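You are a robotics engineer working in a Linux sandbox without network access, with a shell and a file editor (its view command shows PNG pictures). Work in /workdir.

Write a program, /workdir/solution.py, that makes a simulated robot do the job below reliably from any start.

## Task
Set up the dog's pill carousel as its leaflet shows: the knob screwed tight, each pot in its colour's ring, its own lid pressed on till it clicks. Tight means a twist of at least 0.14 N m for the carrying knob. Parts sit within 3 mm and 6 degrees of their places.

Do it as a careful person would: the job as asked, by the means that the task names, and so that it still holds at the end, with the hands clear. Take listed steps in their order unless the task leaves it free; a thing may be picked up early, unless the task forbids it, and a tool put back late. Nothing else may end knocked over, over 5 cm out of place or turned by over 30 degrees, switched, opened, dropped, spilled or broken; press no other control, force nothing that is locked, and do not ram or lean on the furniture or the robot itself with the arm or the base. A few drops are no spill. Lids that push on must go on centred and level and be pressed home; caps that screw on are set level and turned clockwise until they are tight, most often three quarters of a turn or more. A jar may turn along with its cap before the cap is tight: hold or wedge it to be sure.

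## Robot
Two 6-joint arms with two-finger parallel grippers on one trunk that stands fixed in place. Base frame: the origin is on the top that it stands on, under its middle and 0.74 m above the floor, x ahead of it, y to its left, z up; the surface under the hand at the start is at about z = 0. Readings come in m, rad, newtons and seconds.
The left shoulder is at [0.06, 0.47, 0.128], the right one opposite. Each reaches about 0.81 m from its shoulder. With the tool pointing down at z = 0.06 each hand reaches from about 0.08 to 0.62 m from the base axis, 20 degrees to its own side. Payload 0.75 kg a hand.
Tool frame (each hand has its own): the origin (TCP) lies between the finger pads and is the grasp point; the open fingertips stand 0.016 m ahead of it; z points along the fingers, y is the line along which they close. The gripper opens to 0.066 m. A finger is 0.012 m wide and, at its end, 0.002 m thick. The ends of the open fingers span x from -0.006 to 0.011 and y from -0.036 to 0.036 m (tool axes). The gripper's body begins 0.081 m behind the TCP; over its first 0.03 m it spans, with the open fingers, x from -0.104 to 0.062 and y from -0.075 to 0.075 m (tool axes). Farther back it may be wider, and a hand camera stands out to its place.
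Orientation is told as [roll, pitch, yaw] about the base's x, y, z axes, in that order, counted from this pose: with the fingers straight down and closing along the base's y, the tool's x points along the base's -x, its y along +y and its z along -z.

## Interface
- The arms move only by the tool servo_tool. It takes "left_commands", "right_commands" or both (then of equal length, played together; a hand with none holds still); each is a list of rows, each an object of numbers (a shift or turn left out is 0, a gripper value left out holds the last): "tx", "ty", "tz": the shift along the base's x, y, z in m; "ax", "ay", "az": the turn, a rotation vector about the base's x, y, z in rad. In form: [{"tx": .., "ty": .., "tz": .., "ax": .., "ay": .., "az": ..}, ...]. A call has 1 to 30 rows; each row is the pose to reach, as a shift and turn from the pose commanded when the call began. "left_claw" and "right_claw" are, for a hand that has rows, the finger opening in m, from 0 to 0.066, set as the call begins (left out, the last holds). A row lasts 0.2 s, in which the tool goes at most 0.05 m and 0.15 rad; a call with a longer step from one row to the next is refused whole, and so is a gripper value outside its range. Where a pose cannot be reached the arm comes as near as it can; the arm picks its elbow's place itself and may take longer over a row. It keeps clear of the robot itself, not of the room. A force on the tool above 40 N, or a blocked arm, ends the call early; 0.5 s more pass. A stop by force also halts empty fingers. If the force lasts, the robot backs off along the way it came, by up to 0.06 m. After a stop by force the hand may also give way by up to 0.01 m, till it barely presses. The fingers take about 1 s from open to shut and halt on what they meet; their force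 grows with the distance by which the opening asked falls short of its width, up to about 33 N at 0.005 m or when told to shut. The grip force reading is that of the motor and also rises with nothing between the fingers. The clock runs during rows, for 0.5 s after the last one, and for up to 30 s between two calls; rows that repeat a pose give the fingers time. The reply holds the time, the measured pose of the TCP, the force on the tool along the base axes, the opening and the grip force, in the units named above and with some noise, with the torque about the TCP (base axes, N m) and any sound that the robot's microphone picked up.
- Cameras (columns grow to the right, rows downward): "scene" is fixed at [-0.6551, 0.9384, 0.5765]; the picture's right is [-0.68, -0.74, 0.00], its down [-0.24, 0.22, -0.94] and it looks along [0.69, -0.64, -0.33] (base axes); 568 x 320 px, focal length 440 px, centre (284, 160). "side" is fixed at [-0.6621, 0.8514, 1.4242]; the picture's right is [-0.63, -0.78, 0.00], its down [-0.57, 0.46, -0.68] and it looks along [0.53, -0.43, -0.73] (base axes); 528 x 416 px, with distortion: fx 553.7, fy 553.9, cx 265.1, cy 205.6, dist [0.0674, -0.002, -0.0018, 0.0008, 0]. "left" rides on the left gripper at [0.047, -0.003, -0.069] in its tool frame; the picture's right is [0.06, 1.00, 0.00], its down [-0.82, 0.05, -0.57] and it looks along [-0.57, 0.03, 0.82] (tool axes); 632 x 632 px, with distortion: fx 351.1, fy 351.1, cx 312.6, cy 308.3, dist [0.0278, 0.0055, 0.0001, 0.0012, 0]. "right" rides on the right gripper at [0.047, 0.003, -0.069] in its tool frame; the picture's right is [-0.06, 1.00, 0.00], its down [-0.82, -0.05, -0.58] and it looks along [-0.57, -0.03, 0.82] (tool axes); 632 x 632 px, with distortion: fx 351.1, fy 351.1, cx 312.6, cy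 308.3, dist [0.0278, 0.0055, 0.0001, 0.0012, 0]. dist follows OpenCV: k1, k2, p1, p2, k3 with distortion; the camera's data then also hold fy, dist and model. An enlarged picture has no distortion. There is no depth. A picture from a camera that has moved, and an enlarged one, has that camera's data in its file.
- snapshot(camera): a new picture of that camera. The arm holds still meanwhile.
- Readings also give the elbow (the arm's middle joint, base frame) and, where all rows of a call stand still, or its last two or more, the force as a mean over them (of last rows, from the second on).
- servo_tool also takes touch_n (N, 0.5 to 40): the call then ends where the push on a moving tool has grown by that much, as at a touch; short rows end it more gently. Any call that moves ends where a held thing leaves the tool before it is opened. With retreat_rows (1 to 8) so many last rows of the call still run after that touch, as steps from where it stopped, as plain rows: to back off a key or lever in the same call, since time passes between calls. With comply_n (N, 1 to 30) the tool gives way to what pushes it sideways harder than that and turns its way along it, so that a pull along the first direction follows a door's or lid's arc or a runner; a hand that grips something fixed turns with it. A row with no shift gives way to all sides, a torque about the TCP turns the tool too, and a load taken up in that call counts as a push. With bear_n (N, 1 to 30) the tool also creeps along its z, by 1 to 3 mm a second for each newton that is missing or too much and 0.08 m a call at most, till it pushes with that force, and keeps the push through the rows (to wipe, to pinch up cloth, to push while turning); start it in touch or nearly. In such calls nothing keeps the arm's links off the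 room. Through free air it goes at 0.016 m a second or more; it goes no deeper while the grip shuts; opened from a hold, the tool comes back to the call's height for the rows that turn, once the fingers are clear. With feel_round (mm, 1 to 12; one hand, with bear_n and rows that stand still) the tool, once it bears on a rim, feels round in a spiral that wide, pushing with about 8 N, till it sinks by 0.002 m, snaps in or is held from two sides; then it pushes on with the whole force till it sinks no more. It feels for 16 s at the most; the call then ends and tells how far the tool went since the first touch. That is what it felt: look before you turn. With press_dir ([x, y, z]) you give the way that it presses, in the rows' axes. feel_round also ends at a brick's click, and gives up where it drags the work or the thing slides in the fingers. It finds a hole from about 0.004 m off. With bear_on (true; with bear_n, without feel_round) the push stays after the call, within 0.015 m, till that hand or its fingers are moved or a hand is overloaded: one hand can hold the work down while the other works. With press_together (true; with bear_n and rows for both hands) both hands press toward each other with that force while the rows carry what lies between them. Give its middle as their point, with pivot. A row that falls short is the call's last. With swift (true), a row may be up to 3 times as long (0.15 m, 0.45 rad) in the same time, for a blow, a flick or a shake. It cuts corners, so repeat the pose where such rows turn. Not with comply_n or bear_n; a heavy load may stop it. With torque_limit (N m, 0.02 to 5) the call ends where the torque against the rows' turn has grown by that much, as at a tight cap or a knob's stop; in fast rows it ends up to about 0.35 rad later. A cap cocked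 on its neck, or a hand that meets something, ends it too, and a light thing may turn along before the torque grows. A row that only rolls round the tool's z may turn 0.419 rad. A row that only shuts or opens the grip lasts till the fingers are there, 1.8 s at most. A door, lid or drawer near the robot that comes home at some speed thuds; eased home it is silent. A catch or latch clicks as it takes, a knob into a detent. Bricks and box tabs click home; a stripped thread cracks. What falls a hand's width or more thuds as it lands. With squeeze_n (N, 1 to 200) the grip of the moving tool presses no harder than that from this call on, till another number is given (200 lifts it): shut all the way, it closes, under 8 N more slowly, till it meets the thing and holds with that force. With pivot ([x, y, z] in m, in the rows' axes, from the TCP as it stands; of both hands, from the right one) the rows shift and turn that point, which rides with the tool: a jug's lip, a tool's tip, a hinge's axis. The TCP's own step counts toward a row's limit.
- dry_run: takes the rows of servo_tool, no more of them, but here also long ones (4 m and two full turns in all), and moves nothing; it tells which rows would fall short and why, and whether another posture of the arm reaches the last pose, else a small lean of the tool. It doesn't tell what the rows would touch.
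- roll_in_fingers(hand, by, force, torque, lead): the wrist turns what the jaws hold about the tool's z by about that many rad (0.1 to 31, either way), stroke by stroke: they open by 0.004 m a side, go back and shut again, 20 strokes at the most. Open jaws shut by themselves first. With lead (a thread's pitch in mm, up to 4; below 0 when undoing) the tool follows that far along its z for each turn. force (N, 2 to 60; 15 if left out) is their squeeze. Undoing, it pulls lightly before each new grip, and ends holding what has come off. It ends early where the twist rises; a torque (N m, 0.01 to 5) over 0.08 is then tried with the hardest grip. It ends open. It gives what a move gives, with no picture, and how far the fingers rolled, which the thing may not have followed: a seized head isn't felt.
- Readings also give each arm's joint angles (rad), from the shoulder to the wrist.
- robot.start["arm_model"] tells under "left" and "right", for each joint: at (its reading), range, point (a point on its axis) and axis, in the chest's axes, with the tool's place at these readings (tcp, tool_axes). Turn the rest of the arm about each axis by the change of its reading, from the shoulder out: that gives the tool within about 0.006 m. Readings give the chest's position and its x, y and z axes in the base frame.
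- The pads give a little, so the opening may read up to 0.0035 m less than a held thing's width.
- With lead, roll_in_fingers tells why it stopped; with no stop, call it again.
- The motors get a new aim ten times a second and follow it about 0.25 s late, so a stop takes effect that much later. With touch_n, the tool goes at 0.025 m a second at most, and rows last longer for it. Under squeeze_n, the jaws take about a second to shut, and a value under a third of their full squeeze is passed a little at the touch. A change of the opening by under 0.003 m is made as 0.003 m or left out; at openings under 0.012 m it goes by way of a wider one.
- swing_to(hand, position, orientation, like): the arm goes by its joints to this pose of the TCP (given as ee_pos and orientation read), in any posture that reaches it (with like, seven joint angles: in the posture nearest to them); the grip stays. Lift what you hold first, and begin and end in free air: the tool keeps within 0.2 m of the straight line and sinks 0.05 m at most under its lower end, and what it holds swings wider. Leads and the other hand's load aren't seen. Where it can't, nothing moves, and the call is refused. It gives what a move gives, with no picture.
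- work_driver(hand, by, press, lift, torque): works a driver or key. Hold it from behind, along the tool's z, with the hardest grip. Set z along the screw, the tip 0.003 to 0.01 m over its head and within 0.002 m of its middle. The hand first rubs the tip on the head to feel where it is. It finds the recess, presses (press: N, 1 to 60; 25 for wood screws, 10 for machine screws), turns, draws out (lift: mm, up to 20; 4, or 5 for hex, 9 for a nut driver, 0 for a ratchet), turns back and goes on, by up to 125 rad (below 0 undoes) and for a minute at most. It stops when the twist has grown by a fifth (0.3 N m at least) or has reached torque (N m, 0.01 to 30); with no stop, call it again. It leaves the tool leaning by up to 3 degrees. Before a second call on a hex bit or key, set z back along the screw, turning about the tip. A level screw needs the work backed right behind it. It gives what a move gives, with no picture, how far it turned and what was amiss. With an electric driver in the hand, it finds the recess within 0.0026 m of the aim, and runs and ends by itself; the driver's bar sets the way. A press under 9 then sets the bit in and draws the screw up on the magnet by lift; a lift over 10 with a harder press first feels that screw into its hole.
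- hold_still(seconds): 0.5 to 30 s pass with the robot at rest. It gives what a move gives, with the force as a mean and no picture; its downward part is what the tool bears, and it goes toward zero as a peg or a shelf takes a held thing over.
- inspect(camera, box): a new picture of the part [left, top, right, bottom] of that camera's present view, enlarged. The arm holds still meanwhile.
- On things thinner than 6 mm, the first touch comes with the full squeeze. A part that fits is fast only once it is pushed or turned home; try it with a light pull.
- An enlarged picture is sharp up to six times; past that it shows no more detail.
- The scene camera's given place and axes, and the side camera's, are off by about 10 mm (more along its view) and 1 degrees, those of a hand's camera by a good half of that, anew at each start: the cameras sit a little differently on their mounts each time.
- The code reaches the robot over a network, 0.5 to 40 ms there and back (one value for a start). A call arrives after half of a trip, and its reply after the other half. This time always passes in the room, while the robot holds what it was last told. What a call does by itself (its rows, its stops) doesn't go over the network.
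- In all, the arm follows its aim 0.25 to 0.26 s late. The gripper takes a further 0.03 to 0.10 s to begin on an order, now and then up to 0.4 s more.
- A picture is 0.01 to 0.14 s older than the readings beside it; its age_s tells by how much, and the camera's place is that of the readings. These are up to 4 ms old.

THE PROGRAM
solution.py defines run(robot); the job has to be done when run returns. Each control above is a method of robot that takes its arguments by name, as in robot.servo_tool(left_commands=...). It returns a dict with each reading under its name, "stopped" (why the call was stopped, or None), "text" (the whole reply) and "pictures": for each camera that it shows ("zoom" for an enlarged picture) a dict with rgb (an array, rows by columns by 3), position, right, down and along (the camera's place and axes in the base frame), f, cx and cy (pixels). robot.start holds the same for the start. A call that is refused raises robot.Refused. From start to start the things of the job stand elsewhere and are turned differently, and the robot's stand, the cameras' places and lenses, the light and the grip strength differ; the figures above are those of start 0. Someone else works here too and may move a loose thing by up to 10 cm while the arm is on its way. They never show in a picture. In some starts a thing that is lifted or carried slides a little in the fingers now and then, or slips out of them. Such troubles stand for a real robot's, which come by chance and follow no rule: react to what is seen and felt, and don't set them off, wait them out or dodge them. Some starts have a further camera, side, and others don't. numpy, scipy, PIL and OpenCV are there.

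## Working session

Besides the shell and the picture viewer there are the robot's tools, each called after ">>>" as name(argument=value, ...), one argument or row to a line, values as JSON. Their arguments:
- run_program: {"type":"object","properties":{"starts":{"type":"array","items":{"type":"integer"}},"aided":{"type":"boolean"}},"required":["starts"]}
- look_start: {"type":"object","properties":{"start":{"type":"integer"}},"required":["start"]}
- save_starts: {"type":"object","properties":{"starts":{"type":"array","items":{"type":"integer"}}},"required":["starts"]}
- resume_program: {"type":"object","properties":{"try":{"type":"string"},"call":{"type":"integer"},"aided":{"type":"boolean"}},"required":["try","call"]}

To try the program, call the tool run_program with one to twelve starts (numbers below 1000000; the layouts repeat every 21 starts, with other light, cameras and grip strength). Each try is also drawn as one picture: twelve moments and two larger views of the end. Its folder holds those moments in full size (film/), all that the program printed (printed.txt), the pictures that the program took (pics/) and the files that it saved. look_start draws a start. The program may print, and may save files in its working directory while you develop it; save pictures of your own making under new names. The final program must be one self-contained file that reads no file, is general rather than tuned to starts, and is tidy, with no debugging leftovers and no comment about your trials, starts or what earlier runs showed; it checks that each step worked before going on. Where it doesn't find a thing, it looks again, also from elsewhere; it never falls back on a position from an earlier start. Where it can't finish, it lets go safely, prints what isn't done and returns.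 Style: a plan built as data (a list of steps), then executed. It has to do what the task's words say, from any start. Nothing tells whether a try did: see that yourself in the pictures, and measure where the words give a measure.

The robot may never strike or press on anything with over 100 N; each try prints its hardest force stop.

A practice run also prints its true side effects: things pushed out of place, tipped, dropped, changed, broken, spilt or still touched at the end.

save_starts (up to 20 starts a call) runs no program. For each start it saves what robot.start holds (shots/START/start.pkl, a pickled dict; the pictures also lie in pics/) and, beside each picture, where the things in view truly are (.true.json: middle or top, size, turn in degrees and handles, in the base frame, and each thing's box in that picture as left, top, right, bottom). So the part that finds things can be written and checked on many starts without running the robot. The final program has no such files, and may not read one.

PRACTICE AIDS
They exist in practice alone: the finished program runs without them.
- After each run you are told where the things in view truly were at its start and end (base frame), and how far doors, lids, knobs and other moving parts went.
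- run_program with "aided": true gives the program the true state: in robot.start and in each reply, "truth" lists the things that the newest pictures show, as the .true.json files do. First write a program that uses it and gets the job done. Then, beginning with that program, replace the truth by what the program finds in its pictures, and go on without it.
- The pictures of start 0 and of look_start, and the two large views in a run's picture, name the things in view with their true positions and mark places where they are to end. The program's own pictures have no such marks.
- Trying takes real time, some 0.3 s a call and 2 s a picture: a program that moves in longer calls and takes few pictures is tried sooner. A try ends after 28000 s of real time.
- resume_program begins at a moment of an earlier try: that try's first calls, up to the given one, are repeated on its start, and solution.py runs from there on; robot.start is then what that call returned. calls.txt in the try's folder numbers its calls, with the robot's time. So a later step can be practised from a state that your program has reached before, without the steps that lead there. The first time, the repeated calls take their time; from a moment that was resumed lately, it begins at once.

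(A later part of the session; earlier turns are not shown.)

>>> run_program(
  starts=[67,76,72,83,78,71,79,63,64,68,69,70],
)

```text
start 67: the program ran to its end; ended at 1293 s after 751 calls; force stops 0; side effects: none; picture: runs/033_start67/film.png
truly, at the start (base frame, m): pill carousel base middle [0.338, -0.072, 0.016], turned 93.0 degrees; day pot middle [0.521, -0.022, 0.017], turned 12.0 degrees; day pot middle [0.515, 0.271, 0.017], turned -101.0 degrees; day pot middle [0.596, 0.155, 0.017], turned 89.0 degrees; day pot middle [0.181, 0.169, 0.017], turned -141.0 degrees; day pot middle [0.157, 0.279, 0.017], turned -1.0 degrees; day pot middle [0.098, 0.002, 0.017], turned -143.0 degrees; day pot middle [0.302, 0.15, 0.017], turned -176.0 degrees; day lid middle [0.524, -0.133, 0.006], turned 51.0 degrees; day lid middle [0.046, -0.132, 0.006], turned 37.0 degrees; day lid middle [0.434, -0.296, 0.006], turned 141.0 degrees; day lid middle [0.424, -0.402, 0.006], turned 111.0 degrees; day lid middle [0.19, -0.275, 0.006], turned 0.0 degrees; day lid middle [0.278, -0.424, 0.006], turned 18.0 degrees; day lid middle [0.126, -0.083, 0.006], turned -109.0 degrees; carrying knob middle [0.311, -0.283, 0.017], turned 56.0 degrees
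truly, at the end (base frame, m): pill carousel base middle [0.338, -0.072, 0.016], turned 94.0 degrees; day pot middle [0.277, -0.076, 0.037], turned -15.0 degrees; day pot middle [0.297, -0.027, 0.037], turned -145.0 degrees; day pot middle [0.347, -0.012, 0.037], turned -135.0 degrees; day pot middle [0.392, -0.042, 0.037], turned -68.0 degrees; day pot middle [0.395, -0.095, 0.037], turned 62.0 degrees; day pot middle [0.355, -0.13, 0.037], turned -58.0 degrees; day pot middle [0.302, -0.122, 0.037], turned 89.0 degrees; day lid middle [0.347, -0.012, 0.051], turned -25.0 degrees; day lid middle [0.392, -0.042, 0.051], turned -76.0 degrees; day lid middle [0.395, -0.095, 0.051], turned 74.0 degrees; day lid middle [0.355, -0.13, 0.051], turned 92.0 degrees; day lid middle [0.302, -0.122, 0.051], turned -156.0 degrees; carrying knob middle [0.338, -0.072, 0.06], turned -47.0 degrees; succulent middle [0.685, 0.53, 0.053], turned 20.0 degrees
The pill carousel is set up.

start 76: the program ran to its end; ended at 1276 s after 738 calls; force stops 0; side effects: none; picture: runs/033_start76/film.png
truly, at the start (base frame, m): pill carousel base middle [0.2, -0.12, 0.016], turned -91.0 degrees; day pot middle [0.352, 0.049, 0.017], turned -21.0 degrees; day pot middle [0.326, 0.134, 0.017], turned 154.0 degrees; day pot middle [0.154, 0.112, 0.017], turned -23.0 degrees; day pot middle [0.24, 0.171, 0.017], turned 50.0 degrees; day pot middle [0.21, 0.045, 0.017], turned 82.0 degrees; day pot middle [0.019, 0.153, 0.017], turned -47.0 degrees; day pot middle [0.384, -0.107, 0.017], turned -155.0 degrees; day lid middle [0.385, -0.281, 0.006], turned 114.0 degrees; day lid middle [0.129, -0.584, 0.006], turned -61.0 degrees; day lid middle [0.244, -0.343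, 0.006], turned -171.0 degrees; day lid middle [0.305, -0.487, 0.006], turned 66.0 degrees; day lid middle [0.401, -0.405, 0.006], turned 179.0 degrees; day lid middle [0.309, -0.401, 0.006], turned 82.0 degrees; day lid middle [0.163, -0.358, 0.006], turned -88.0 degrees; carrying knob middle [0.214, -0.444, 0.017], turned -114.0 degrees
truly, at the end (base frame, m): pill carousel base middle [0.2, -0.122, 0.016], turned -91.0 degrees; day pot middle [0.261, -0.124, 0.037], turned 66.0 degrees; day pot middle [0.237, -0.17, 0.037], turned -165.0 degrees; day pot middle [0.185, -0.182, 0.037], turned -32.0 degrees; day pot middle [0.144, -0.149, 0.037], turned 39.0 degrees; day pot middle [0.145, -0.095, 0.037], turned -8.0 degrees; day pot middle [0.187, -0.062, 0.037], turned -68.0 degrees; day pot middle [0.238, -0.075, 0.037], turned -25.0 degrees; day lid middle [0.261, -0.124, 0.051], turned 124.0 degrees; day lid middle [0.237, -0.17, 0.051], turned 108.0 degrees; day lid middle [0.185, -0.182, 0.051], turned -151.0 degrees; day lid middle [0.144, -0.149, 0.051], turned 65.0 degrees; day lid middle [0.145, -0.095, 0.051], turned 178.0 degrees; day lid middle [0.187, -0.062, 0.051], turned -29.0 degrees; day lid middle [0.238, -0.075, 0.051], turned 71.0 degrees; carrying knob middle [0.2, -0.122, 0.06], turned 82.0 degrees
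The pill carousel is set up.

start 72: the program ran to its end; ended at 1332 s after 771 calls; force stops 0; side effects: none; picture: runs/033_start72/film.png
truly, at the start (base frame, m): pill carousel base middle [0.363, 0.016, 0.016], turned -5.0 degrees; day pot middle [0.118, 0.216, 0.017], turned -159.0 degrees; day pot middle [0.227, -0.164, 0.017], turned -158.0 degrees; day pot middle [0.116, 0.29, 0.017], turned 122.0 degrees; day pot middle [0.489, 0.203, 0.017], turned -126.0 degrees; day pot middle [0.26, 0.188, 0.017], turned 81.0 degrees; day pot middle [0.329, 0.173, 0.017], turned -111.0 degrees; day pot middle [0.249, 0.421, 0.017], turned -166.0 degrees; day lid middle [0.4, -0.2, 0.006], turned 180.0 degrees; day lid middle [0.385, -0.358, 0.006], turned -106.0 degrees; day lid middle [0.298, -0.151, 0.006], turned -20.0 degrees; day lid middle [0.172, -0.265, 0.006], turned -60.0 degrees; day lid middle [0.24, -0.228, 0.006], turned -6.0 degrees; day lid middle [0.152, -0.072, 0.006], turned -51.0 degrees; day lid middle [0.321, -0.243, 0.006], turned 86.0 degrees; carrying knob middle [0.452, -0.295, 0.017], turned -80.0 degrees
truly, at the end (base frame, m): pill carousel base middle [0.363, 0.017, 0.016], turned -5.0 degrees; day pot middle [0.367, 0.078, 0.037], turned 177.0 degrees; day pot middle [0.413, 0.052, 0.037], turned 157.0 degrees; day pot middle [0.42, -0.001, 0.037], turned -13.0 degrees; day pot middle [0.385, -0.04, 0.037], turned 0.0 degrees; day pot middle [0.331, -0.036, 0.037], turned -133.0 degrees; day pot middle [0.302, 0.008, 0.037], turned -56.0 degrees; day pot middle [0.318, 0.059, 0.037], turned -169.0 degrees; day lid middle [0.367, 0.078, 0.051], turned -173.0 degrees; day lid middle [0.413, 0.052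, 0.051], turned -132.0 degrees; day lid middle [0.42, -0.001, 0.051], turned 36.0 degrees; day lid middle [0.385, -0.04, 0.051], turned -35.0 degrees; day lid middle [0.331, -0.036, 0.051], turned 32.0 degrees; day lid middle [0.302, 0.008, 0.051], turned -93.0 degrees; day lid middle [0.318, 0.059, 0.051], turned 143.0 degrees; carrying knob middle [0.363, 0.017, 0.06], turned -11.0 degrees
The pill carousel is set up.

start 83: the program ran to its end; ended at 1392 s after 794 calls; force stops 0; side effects: none; picture: runs/033_start83/film.png
truly, at the start (base frame, m): pill carousel base middle [0.43, -0.061, 0.016], turned -78.0 degrees; day pot middle [0.31, 0.183, 0.017], turned -85.0 degrees; day pot middle [0.268, 0.369, 0.017], turned -38.0 degrees; day pot middle [0.184, 0.175, 0.017], turned -36.0 degrees; day pot middle [0.468, 0.217, 0.017], turned 9.0 degrees; day pot middle [0.247, 0.085, 0.017], turned 81.0 degrees; day pot middle [0.401, 0.257, 0.017], turned 119.0 degrees; day pot middle [0.516, 0.122, 0.017], turned -54.0 degrees; day lid middle [0.318, -0.332, 0.006], turned -144.0 degrees; day lid middle [0.382, -0.248, 0.006], turned 80.0 degrees; day lid middle [0.166, -0.315, 0.006], turned 18.0 degrees; day lid middle [0.206, -0.444, 0.006], turned 180.0 degrees; day lid middle [0.246, -0.137, 0.006], turned -3.0 degrees; day lid middle [0.303, -0.251, 0.006], turned -121.0 degrees; day lid middle [0.475, -0.234, 0.006], turned -84.0 degrees; carrying knob middle [0.354, -0.494, 0.017], turned -40.0 degrees
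truly, at the end (base frame, m): pill carousel base middle [0.426, -0.065, 0.016], turned -82.0 degrees; day pot middle [0.486, -0.056, 0.037], turned 14.0 degrees; day pot middle [0.47, -0.107, 0.037], turned -50.0 degrees; day pot middle [0.421, -0.126, 0.037], turned -37.0 degrees; day pot middle [0.375, -0.1, 0.037], turned -62.0 degrees; day pot middle [0.367, -0.047, 0.037], turned 1.0 degrees; day pot middle [0.404, -0.008, 0.037], turned 98.0 degrees; day pot middle [0.456, -0.013, 0.037], turned -107.0 degrees; day lid middle [0.486, -0.056, 0.051], turned -4.0 degrees; day lid middle [0.47, -0.107, 0.051], turned 159.0 degrees; day lid middle [0.421, -0.126, 0.051], turned 167.0 degrees; day lid middle [0.375, -0.1, 0.051], turned 178.0 degrees; day lid middle [0.367, -0.047, 0.051], turned -53.0 degrees; day lid middle [0.404, -0.008, 0.051], turned 106.0 degrees; day lid middle [0.456, -0.013, 0.051], turned 74.0 degrees; carrying knob middle [0.426, -0.065, 0.06], turned -72.0 degrees
The pill carousel is set up.

start 78: the program ran to its end; ended at 1313 s after 740 calls; force stops 0; side effects: none; picture: runs/033_start78/film.png
truly, at the start (base frame, m): pill carousel base middle [0.341, -0.046, 0.016], turned -90.0 degrees; day pot middle [0.353, 0.119, 0.017], turned -139.0 degrees; day pot middle [0.53, 0.186, 0.017], turned -72.0 degrees; day pot middle [0.249, 0.191, 0.017], turned 157.0 degrees; day pot middle [0.506, 0.077, 0.017], turned -163.0 degrees; day pot middle [0.162, -0.138, 0.017], turned -100.0 degrees; day pot middle [0.442, 0.189, 0.017], turned 19.0 degrees; day pot middle [0.317, 0.234, 0.017], turned -110.0 degrees; day lid middle [0.346, -0.335, 0.006], turned -14.0 degrees; day lid middle [0.326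, -0.265, 0.006], turned -80.0 degrees; day lid middle [0.212, -0.433, 0.006], turned -79.0 degrees; day lid middle [0.169, -0.234, 0.006], turned -125.0 degrees; day lid middle [0.515, -0.285, 0.006], turned 80.0 degrees; day lid middle [0.112, -0.309, 0.006], turned 31.0 degrees; day lid middle [0.473, -0.48, 0.006], turned 135.0 degrees; carrying knob middle [0.415, -0.213, 0.017], turned 148.0 degrees
truly, at the end (base frame, m): pill carousel base middle [0.341, -0.047, 0.016], turned -89.0 degrees; day pot middle [0.402, -0.046, 0.037], turned -89.0 degrees; day pot middle [0.38, -0.095, 0.037], turned -120.0 degrees; day pot middle [0.328, -0.107, 0.037], turned 116.0 degrees; day pot middle [0.286, -0.075, 0.037], turned -143.0 degrees; day pot middle [0.286, -0.022, 0.037], turned 170.0 degrees; day pot middle [0.327, 0.013, 0.037], turned -32.0 degrees; day pot middle [0.378, 0.001, 0.037], turned 149.0 degrees; day lid middle [0.402, -0.046, 0.051], turned 87.0 degrees; day lid middle [0.38, -0.095, 0.051], turned -20.0 degrees; day lid middle [0.328, -0.107, 0.051], turned -48.0 degrees; day lid middle [0.286, -0.075, 0.051], turned 167.0 degrees; day lid middle [0.286, -0.022, 0.051], turned 109.0 degrees; day lid middle [0.327, 0.013, 0.051], turned -140.0 degrees; day lid middle [0.378, 0.001, 0.051], turned -15.0 degrees; carrying knob middle [0.341, -0.047, 0.06], turned -40.0 degrees
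The pill carousel is set up.

start 71: the program ran to its end; ended at 1266 s after 727 calls; force stops 0; side effects: none; picture: runs/033_start71/film.png
truly, at the start (base frame, m): pill carousel base middle [0.225, -0.07, 0.016], turned -90.0 degrees; day pot middle [0.246, 0.268, 0.017], turned 138.0 degrees; day pot middle [0.146, 0.201, 0.017], turned 9.0 degrees; day pot middle [0.37, 0.183, 0.017], turned 137.0 degrees; day pot middle [0.1, 0.096, 0.017], turned -103.0 degrees; day pot middle [0.199, 0.107, 0.017], turned -123.0 degrees; day pot middle [0.333, 0.092, 0.017], turned 142.0 degrees; day pot middle [0.03, 0.203, 0.017], turned 75.0 degrees; day lid middle [0.291, -0.224, 0.006], turned 136.0 degrees; day lid middle [0.399, -0.351, 0.006], turned 27.0 degrees; day lid middle [-0.023, -0.228, 0.006], turned -38.0 degrees; day lid middle [0.167, -0.271, 0.006], turned -174.0 degrees; day lid middle [0.268, -0.36, 0.006], turned 5.0 degrees; day lid middle [0.344, -0.451, 0.006], turned -96.0 degrees; day lid middle [-0.011, -0.31, 0.006], turned 134.0 degrees; carrying knob middle [0.232, -0.437, 0.017], turned 7.0 degrees
truly, at the end (base frame, m): pill carousel base middle [0.225, -0.07, 0.016], turned -90.0 degrees; day pot middle [0.286, -0.069, 0.037], turned 176.0 degrees; day pot middle [0.263, -0.118, 0.037], turned 37.0 degrees; day pot middle [0.211, -0.13, 0.037], turned 47.0 degrees; day pot middle [0.17, -0.097, 0.037], turned -144.0 degrees; day pot middle [0.17, -0.044, 0.037], turned -82.0 degrees; day pot middle [0.211, -0.01, 0.037], turned 103.0 degrees; day pot middle [0.263, -0.022, 0.037], turned 36.0 degrees; day lid middle [0.286, -0.069, 0.051], turned -123.0 degrees; day lid middle [0.263, -0.118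, 0.051], turned 124.0 degrees; day lid middle [0.211, -0.13, 0.051], turned -96.0 degrees; day lid middle [0.17, -0.097, 0.051], turned 128.0 degrees; day lid middle [0.17, -0.044, 0.051], turned -25.0 degrees; day lid middle [0.211, -0.01, 0.051], turned 174.0 degrees; day lid middle [0.263, -0.022, 0.051], turned -163.0 degrees; carrying knob middle [0.225, -0.07, 0.06], turned -170.0 degrees
The pill carousel is set up.

start 79: the program ran to its end; ended at 1309 s after 749 calls; force stops 0; side effects: none; picture: runs/033_start79/film.png
truly, at the start (base frame, m): pill carousel base middle [0.378, -0.073, 0.016], turned 102.0 degrees; day pot middle [0.482, 0.184, 0.017], turned 14.0 degrees; day pot middle [0.236, 0.181, 0.017], turned 73.0 degrees; day pot middle [0.302, 0.113, 0.017], turned -39.0 degrees; day pot middle [0.148, 0.1, 0.017], turned 122.0 degrees; day pot middle [0.382, 0.284, 0.017], turned 25.0 degrees; day pot middle [0.246, 0.308, 0.017], turned 152.0 degrees; day pot middle [0.385, 0.162, 0.017], turned 40.0 degrees; day lid middle [0.475, -0.347, 0.006], turned 73.0 degrees; day lid middle [0.338, -0.304, 0.006], turned -17.0 degrees; day lid middle [0.125, -0.106, 0.006], turned 41.0 degrees; day lid middle [0.493, -0.416, 0.006], turned -162.0 degrees; day lid middle [0.125, -0.192, 0.006], turned -65.0 degrees; day lid middle [0.12, -0.297, 0.006], turned 134.0 degrees; day lid middle [0.366, -0.519, 0.006], turned -119.0 degrees; carrying knob middle [0.198, -0.398, 0.016], turned 94.0 degrees
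truly, at the end (base frame, m): pill carousel base middle [0.377, -0.072, 0.016], turned 102.0 degrees; day pot middle [0.317, -0.084, 0.037], turned -75.0 degrees; day pot middle [0.33, -0.033, 0.037], turned 85.0 degrees; day pot middle [0.378, -0.011, 0.037], turned -50.0 degrees; day pot middle [0.425, -0.035, 0.037], turned 55.0 degrees; day pot middle [0.436, -0.086, 0.037], turned 36.0 degrees; day pot middle [0.402, -0.127, 0.037], turned 143.0 degrees; day pot middle [0.349, -0.127, 0.037], turned -30.0 degrees; day lid middle [0.317, -0.084, 0.051], turned 4.0 degrees; day lid middle [0.33, -0.033, 0.051], turned -106.0 degrees; day lid middle [0.378, -0.011, 0.051], turned 12.0 degrees; day lid middle [0.425, -0.035, 0.051], turned 20.0 degrees; day lid middle [0.436, -0.086, 0.051], turned 47.0 degrees; day lid middle [0.402, -0.127, 0.051], turned 15.0 degrees; day lid middle [0.349, -0.127, 0.051], turned -67.0 degrees; carrying knob middle [0.377, -0.072, 0.06], turned 156.0 degrees
The pill carousel is set up.

start 63: the program ran to its end; ended at 1428 s after 800 calls; force stops 0; side effects: none; picture: runs/033_start63/film.png
truly, at the start (base frame, m): pill carousel base middle [0.252, -0.151, 0.016], turned -93.0 degrees; day pot middle [0.236, 0.285, 0.017], turned 14.0 degrees; day pot middle [0.263, 0.2, 0.017], turned -167.0 degrees; day pot middle [0.032, 0.223, 0.017], turned 60.0 degrees; day pot middle [0.407, -0.103, 0.017], turned -164.0 degrees; day pot middle [0.259, 0.044, 0.017], turned 150.0 degrees; day pot middle [0.438, -0.019, 0.017], turned -23.0 degrees; day pot middle [0.164, 0.183, 0.017], turned 11.0 degrees; day lid middle [0.181, -0.355, 0.006], turned 73.0 degrees; day lid middle [0.427, -0.189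, 0.006], turned 170.0 degrees; day lid middle [0.06, -0.212, 0.006], turned -166.0 degrees; day lid middle [0.373, -0.481, 0.006], turned 68.0 degrees; day lid middle [0.34, -0.397, 0.006], turned 53.0 degrees; day lid middle [0.204, -0.512, 0.006], turned -53.0 degrees; day lid middle [0.251, -0.378, 0.006], turned -178.0 degrees; carrying knob middle [0.54, -0.395, 0.017], turned -124.0 degrees
truly, at the end (base frame, m): pill carousel base middle [0.278, -0.106, 0.016], turned -89.0 degrees; day pot middle [0.339, -0.105, 0.037], turned 65.0 degrees; day pot middle [0.316, -0.154, 0.037], turned -168.0 degrees; day pot middle [0.265, -0.166, 0.037], turned 61.0 degrees; day pot middle [0.223, -0.133, 0.037], turned -113.0 degrees; day pot middle [0.222, -0.081, 0.037], turned 60.0 degrees; day pot middle [0.263, -0.047, 0.037], turned -134.0 degrees; day pot middle [0.315, -0.058, 0.037], turned 150.0 degrees; day lid middle [0.339, -0.105, 0.051], turned -167.0 degrees; day lid middle [0.316, -0.154, 0.051], turned -139.0 degrees; day lid middle [0.265, -0.166, 0.051], turned 154.0 degrees; day lid middle [0.223, -0.133, 0.051], turned 69.0 degrees; day lid middle [0.222, -0.081, 0.051], turned 43.0 degrees; day lid middle [0.263, -0.047, 0.051], turned -142.0 degrees; day lid middle [0.315, -0.058, 0.051], turned 3.0 degrees; carrying knob middle [0.278, -0.106, 0.06], turned -39.0 degrees
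The pill carousel is set up.

start 64: the program ran to its end; ended at 1307 s after 749 calls; force stops 0; side effects: none; picture: runs/033_start64/film.png
truly, at the start (base frame, m): pill carousel base middle [0.235, -0.142, 0.016], turned 104.0 degrees; day pot middle [0.392, 0.124, 0.017], turned 34.0 degrees; day pot middle [0.476, -0.13, 0.017], turned -72.0 degrees; day pot middle [0.18, 0.1, 0.017], turned 56.0 degrees; day pot middle [0.257, 0.054, 0.017], turned -180.0 degrees; day pot middle [0.415, -0.263, 0.017], turned 26.0 degrees; day pot middle [0.323, 0.243, 0.017], turned 128.0 degrees; day pot middle [0.308, 0.115, 0.017], turned 123.0 degrees; day lid middle [0.041, -0.32, 0.006], turned 164.0 degrees; day lid middle [0.525, -0.493, 0.006], turned 19.0 degrees; day lid middle [0.432, -0.504, 0.006], turned -145.0 degrees; day lid middle [0.27, -0.428, 0.006], turned -90.0 degrees; day lid middle [0.488, -0.401, 0.006], turned -132.0 degrees; day lid middle [0.336, -0.345, 0.006], turned -52.0 degrees; day lid middle [0.323, -0.596, 0.006], turned 176.0 degrees; carrying knob middle [0.214, -0.328, 0.017], turned -52.0 degrees
truly, at the end (base frame, m): pill carousel base middle [0.235, -0.144, 0.016], turned 103.0 degrees; day pot middle [0.175, -0.158, 0.037], turned -76.0 degrees; day pot middle [0.187, -0.106, 0.037], turned 112.0 degrees; day pot middle [0.234, -0.083, 0.037], turned 34.0 degrees; day pot middle [0.282, -0.105, 0.037], turned -156.0 degrees; day pot middle [0.294, -0.157, 0.037], turned 151.0 degrees; day pot middle [0.261, -0.198, 0.037], turned 111.0 degrees; day pot middle [0.208, -0.199, 0.037], turned 65.0 degrees; day lid middle [0.175, -0.158, 0.051], turned 47.0 degrees; day lid middle [0.187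, -0.106, 0.051], turned -38.0 degrees; day lid middle [0.234, -0.083, 0.051], turned 98.0 degrees; day lid middle [0.282, -0.105, 0.051], turned 91.0 degrees; day lid middle [0.294, -0.157, 0.051], turned 0.0 degrees; day lid middle [0.261, -0.198, 0.051], turned 14.0 degrees; day lid middle [0.208, -0.199, 0.051], turned -114.0 degrees; carrying knob middle [0.235, -0.144, 0.06], turned -178.0 degrees
The pill carousel is set up.

start 68: the program ran to its end; ended at 1371 s after 785 calls; force stops 0; side effects: none; picture: runs/033_start68/film.png
truly, at the start (base frame, m): pill carousel base middle [0.334, 0.019, 0.016], turned -90.0 degrees; day pot middle [0.228, 0.303, 0.017], turned -141.0 degrees; day pot middle [0.425, 0.373, 0.017], turned -45.0 degrees; day pot middle [0.428, 0.181, 0.017], turned -51.0 degrees; day pot middle [0.248, 0.206, 0.017], turned -59.0 degrees; day pot middle [0.122, 0.058, 0.017], turned 173.0 degrees; day pot middle [0.488, 0.053, 0.017], turned -137.0 degrees; day pot middle [0.474, 0.264, 0.017], turned 177.0 degrees; day lid middle [0.046, -0.163, 0.006], turned 8.0 degrees; day lid middle [0.54, -0.11, 0.006], turned -22.0 degrees; day lid middle [0.242, -0.156, 0.006], turned 61.0 degrees; day lid middle [0.354, -0.351, 0.006], turned -9.0 degrees; day lid middle [0.354, -0.208, 0.006], turned -27.0 degrees; day lid middle [0.453, -0.152, 0.006], turned -69.0 degrees; day lid middle [0.17, -0.275, 0.006], turned 115.0 degrees; carrying knob middle [0.512, -0.362, 0.017], turned -168.0 degrees
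truly, at the end (base frame, m): pill carousel base middle [0.333, 0.019, 0.016], turned -90.0 degrees; day pot middle [0.394, 0.019, 0.037], turned 66.0 degrees; day pot middle [0.371, -0.029, 0.037], turned -76.0 degrees; day pot middle [0.32, -0.041, 0.037], turned 89.0 degrees; day pot middle [0.278, -0.008, 0.037], turned 1.0 degrees; day pot middle [0.278, 0.045, 0.037], turned -157.0 degrees; day pot middle [0.32, 0.079, 0.037], turned -159.0 degrees; day pot middle [0.372, 0.066, 0.037], turned 97.0 degrees; day lid middle [0.394, 0.019, 0.051], turned -124.0 degrees; day lid middle [0.371, -0.029, 0.051], turned 86.0 degrees; day lid middle [0.32, -0.041, 0.051], turned 51.0 degrees; day lid middle [0.278, -0.008, 0.051], turned -30.0 degrees; day lid middle [0.278, 0.045, 0.051], turned -68.0 degrees; day lid middle [0.32, 0.079, 0.051], turned 0.0 degrees; day lid middle [0.372, 0.066, 0.051], turned 63.0 degrees; carrying knob middle [0.333, 0.019, 0.06], turned 79.0 degrees
The pill carousel is set up.

start 69: the program ran to its end; ended at 1372 s after 786 calls; force stops 0; side effects: none; picture: runs/033_start69/film.png
truly, at the start (base frame, m): pill carousel base middle [0.323, -0.066, 0.016], turned -91.0 degrees; day pot middle [0.422, 0.224, 0.017], turned -135.0 degrees; day pot middle [0.404, 0.3, 0.017], turned 79.0 degrees; day pot middle [0.194, 0.296, 0.017], turned -53.0 degrees; day pot middle [0.205, 0.231, 0.017], turned 4.0 degrees; day pot middle [0.071, 0.134, 0.017], turned 62.0 degrees; day pot middle [0.377, 0.157, 0.017], turned 151.0 degrees; day pot middle [0.223, 0.176, 0.017], turned 178.0 degrees; day lid middle [0.436, -0.313, 0.006], turned 17.0 degrees; day lid middle [0.423, -0.384, 0.006], turned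 -116.0 degrees; day lid middle [0.442, -0.526, 0.006], turned 169.0 degrees; day lid middle [0.494, -0.208, 0.006], turned 143.0 degrees; day lid middle [0.485, -0.072, 0.006], turned 117.0 degrees; day lid middle [0.056, -0.194, 0.006], turned 14.0 degrees; day lid middle [0.266, -0.244, 0.006], turned -22.0 degrees; carrying knob middle [0.142, -0.171, 0.017], turned -75.0 degrees
truly, at the end (base frame, m): pill carousel base middle [0.323, -0.065, 0.016], turned -92.0 degrees; day pot middle [0.384, -0.067, 0.037], turned -106.0 degrees; day pot middle [0.359, -0.114, 0.037], turned 56.0 degrees; day pot middle [0.307, -0.124, 0.037], turned -106.0 degrees; day pot middle [0.267, -0.09, 0.037], turned -47.0 degrees; day pot middle [0.268, -0.036, 0.037], turned 120.0 degrees; day pot middle [0.311, -0.004, 0.037], turned 100.0 degrees; day pot middle [0.362, -0.018, 0.037], turned 96.0 degrees; day lid middle [0.384, -0.067, 0.051], turned 145.0 degrees; day lid middle [0.359, -0.114, 0.051], turned -28.0 degrees; day lid middle [0.307, -0.124, 0.051], turned -134.0 degrees; day lid middle [0.267, -0.09, 0.051], turned 80.0 degrees; day lid middle [0.268, -0.036, 0.051], turned 55.0 degrees; day lid middle [0.311, -0.004, 0.051], turned -179.0 degrees; day lid middle [0.362, -0.018, 0.051], turned 136.0 degrees; carrying knob middle [0.323, -0.065, 0.06], turned -52.0 degrees
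The pill carousel is set up.

start 70: the program ran to its end; ended at 1289 s after 737 calls; force stops 0; side effects: none; picture: runs/033_start70/film.png
truly, at the start (base frame, m): pill carousel base middle [0.253, -0.05, 0.016], turned -99.0 degrees; day pot middle [0.305, 0.16, 0.017], turned -10.0 degrees; day pot middle [0.427, 0.161, 0.017], turned -85.0 degrees; day pot middle [0.436, 0.002, 0.017], turned -126.0 degrees; day pot middle [0.289, 0.222, 0.017], turned -21.0 degrees; day pot middle [0.213, 0.126, 0.017], turned 130.0 degrees; day pot middle [0.189, 0.201, 0.017], turned -111.0 degrees; day pot middle [0.448, 0.074, 0.017], turned -23.0 degrees; day lid middle [0.318, -0.34, 0.006], turned -173.0 degrees; day lid middle [0.319, -0.426, 0.006], turned 44.0 degrees; day lid middle [0.091, -0.293, 0.006], turned 72.0 degrees; day lid middle [0.06, -0.165, 0.006], turned -101.0 degrees; day lid middle [0.279, -0.215, 0.006], turned 67.0 degrees; day lid middle [0.444, -0.155, 0.006], turned 113.0 degrees; day lid middle [0.233, -0.341, 0.006], turned 78.0 degrees; carrying knob middle [0.427, -0.331, 0.017], turned 151.0 degrees
truly, at the end (base frame, m): pill carousel base middle [0.253, -0.05, 0.016], turned -99.0 degrees; day pot middle [0.312, -0.06, 0.037], turned 134.0 degrees; day pot middle [0.282, -0.104, 0.037], turned -5.0 degrees; day pot middle [0.229, -0.107, 0.037], turned -117.0 degrees; day pot middle [0.194, -0.067, 0.037], turned 28.0 degrees; day pot middle [0.203, -0.014, 0.037], turned 138.0 degrees; day pot middle [0.249, 0.011, 0.037], turned -152.0 degrees; day pot middle [0.298, -0.01, 0.037], turned -17.0 degrees; day lid middle [0.312, -0.06, 0.051], turned -53.0 degrees; day lid middle [0.282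, -0.104, 0.051], turned 126.0 degrees; day lid middle [0.229, -0.107, 0.051], turned 28.0 degrees; day lid middle [0.194, -0.067, 0.051], turned 159.0 degrees; day lid middle [0.203, -0.014, 0.051], turned 7.0 degrees; day lid middle [0.249, 0.011, 0.051], turned -39.0 degrees; day lid middle [0.298, -0.01, 0.051], turned -121.0 degrees; carrying knob middle [0.253, -0.05, 0.06], turned 40.0 degrees
screw the knob tight: the right arm was stopped: row 7 (row 7: joint 5 at its end (1 is at the shoulder); short by 0.007 m and 0.0 rad)
screw the knob tight: the right arm was stopped: row 1 (row 1: joint 5 at its end (1 is at the shoulder); short by 0.009 m and 0.0 rad)
screw the knob tight: the right arm was stopped: row 1 (row 1: joint 5 at its end (1 is at the shoulder); short by 0.009 m and 0.0 rad)
screw the knob tight: the right arm was stopped: row 1 (row 1: joint 5 at its end (1 is at the shoulder); short by 0.01 m and 0.0 rad)
seat the purple pot: the purple pot is not where it was
The pill carousel is set up.
```

```bash
cd /workdir; rm -rf src_bak_033; cp -r src src_bak_033; f=runs/033_start70/out.txt; n=$(grep -n "STEP screw the knob" $f | head -1 | cut -d: -f1); sed -n "$n,$((n+62))p" $f | grep -v settle | cut -c1-210
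```

```text
STEP screw the knob tight 81
  ideal right 0.0
the knob relay right 0.34 lean 0.9 at [ 0.429 -0.331  0.016] to [ 0.447 -0.453  0.073] q [[0.77, 0.42, 2.04, -1.09, 0.78, 2.12], [-0.07, 0.98, 0.94, 0.25, 2.09, 0.31]] t 192.2
  #85  refit 0.85 178 [-0.2  0.1 -0.4  3.   2.2  0. ]
  #88  refit 0.53 146 [ 0.2  0.  -1.6  0.4  0.4 -0. ]
  at grip [-0.1 -0.3  0.7  0.7 -5.   6.1] 0.062
  #93  refit 0.6 81 [-1.  -1.4 -2.9 11.6  0.3 -0. ]
  #95  held 0.62 0.82 81 [  0.2   0.4   2.5 -14.9  13.7  -0. ] 0.0299
  #97  held 0.83 0.8 81 [-0.1 -0.  -0.7 -0.5  3.6 -0. ] 0.0299
  down [-1.2  0.6  0.5  1.8  3.2 -5.5] [0.5, 0.7, 0.5]
  before [ 448.1 -451.7   75.1]
  let go [ 448.  -451.4   75. ] [-0.  -0.2 -0.2  1.  -2.   0.1] 0.062
  !! right 239.8 None row 7 (row 7: joint 5 at its end (1 is at the shoulder); short by 0.007 m and 0.0 rad) [-0.05  0.93  0.89  0.25  2.19  0.34]
TROUBLE screw the knob tight the right arm was stopped: row 7 (row 7: joint 5 at its end (1 is at the shoulder); short by 0.007 m and 0.0 rad) 239.8 
STEP screw the knob tight 102
  anchor False None [ 4.8 -3.3  5.1 -1.  -0.7 -0.3]
  anchor False None [ 0.6 -1.4  0.3  2.5 -3.9  2.2]
  !! right 242.0 None row 1 (row 1: joint 5 at its end (1 is at the shoulder); short by 0.009 m and 0.0 rad) [-0.05  0.92  0.9   0.25  2.19  0.34]
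TROUBLE screw the knob tight the right arm was stopped: row 1 (row 1: joint 5 at its end (1 is at the shoulder); short by 0.009 m and 0.0 rad) 242.0 
STEP screw the knob tight 105
  anchor False None [-0.4 -0.6  0.2 -0.  -1.5 -0.4]
  anchor False None [-0.3 -1.   1.1  1.7 -2.7 -0.5]
  !! right 244.2 None row 1 (row 1: joint 5 at its end (1 is at the shoulder); short by 0.009 m and 0.0 rad) [-0.05  0.91  0.9   0.25  2.18  0.34]
TROUBLE screw the knob tight the right arm was stopped: row 1 (row 1: joint 5 at its end (1 is at the shoulder); short by 0.009 m and 0.0 rad) 244.2 
STEP screw the knob tight 108
  anchor False None [0. 0. 0. 0. 0. 0.]
  anchor False None [ 0.7 -0.  -1.1 -0.6 -0.9 -0.9]
  !! right 246.5 None row 1 (row 1: joint 5 at its end (1 is at the shoulder); short by 0.01 m and 0.0 rad) [-0.05  0.9   0.9   0.26  2.18  0.34]
TROUBLE screw the knob tight the right arm was stopped: row 1 (row 1: joint 5 at its end (1 is at the shoulder); short by 0.01 m and 0.0 rad) 246.5 
STEP screw the knob tight 111
  anchor False None [-0.4  0.  -0.   0.   0.  -0.4]
  anchor False None [ 1.1 -1.7  1.  -1.2 -3.2 -1.1]
  route 6 0.0066 [0.032 0.171] [[-0.06, 0.91, 0.89, 0.28, 2.18, 0.34], [1.1, 0.75, 0.61, 0.08, 1.97, 0.42]]
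  #116  found base [ 0.256 -0.05  -0.   ] 0.81
  ideal right 0.0
the knob direct right 0.0 lean 0.0 at [ 0.44  -0.45   0.039] to [ 0.256 -0.05   0.097] q [[0.05, 0.38, 1.66, -0.0, 1.1, 0.05], [1.13, 0.61, 1.24, 0.0, 1.29, 0.08]] t 255.9
  #119  refit 0.74 118 [ 0.1  0.2 -0.6  0.5 -0.6  0. ]
  #122  refit 0.82 165 [-0.2 -0.2 -0.3 -1.   2.3 -0. ]
  at grip [-0.6 -0.5  0.5  0.3 -3.1  4.6] 0.062
  #125  refit 0.8 113 [ 0.3 -0.6  0.1  0.7  0.8 -0. ]
  #127  held 0.88 0.92 113 [-0.1 -0.  -0.3  2.9  8.  -0. ] 0.0292
  #129  held 0.87 0.85 113 [ 0.1 -0.  -0.2 -2.5  3.1  0. ] 0.0292
  base 0.89 693 [-0.3 -0.1 -0.  -4.3  3.3  1.4]
  over [ 0.6  0.6 24.5]
  #131  held 0.69 0.71 113 [ 0.1 -0.  -0.3 -0.   5.1 -0. ] 0.0292
  base 0.88 730 [0.2 0.2 0.1 0.1 1.  0.1]
  over [ 0.2  0.5 15.6]
  enter [-0.2 -0.2  7.5] [-1.1, -1.5, 5.3]
  rest [-0.3 -0.2  7.5] [1.9, 4.3, 10.0]
  turn 2.69 [3.0, 7.2, 4.6] [-0.08, 0.1, 0.07] lift 6.8
  before [256.6 -48.3 101.5]
  let go [256.7 -48.2 101.5] [-0. -0.  0.  0. -0.  1.] 0.062
  lifted [-0.4  0.4  1.8  0.4 -2.9  1.7]
  #142  base 0.79 801 [ 0.3 -0.3 -0.2  0.4 -4.6 -0. ]
```

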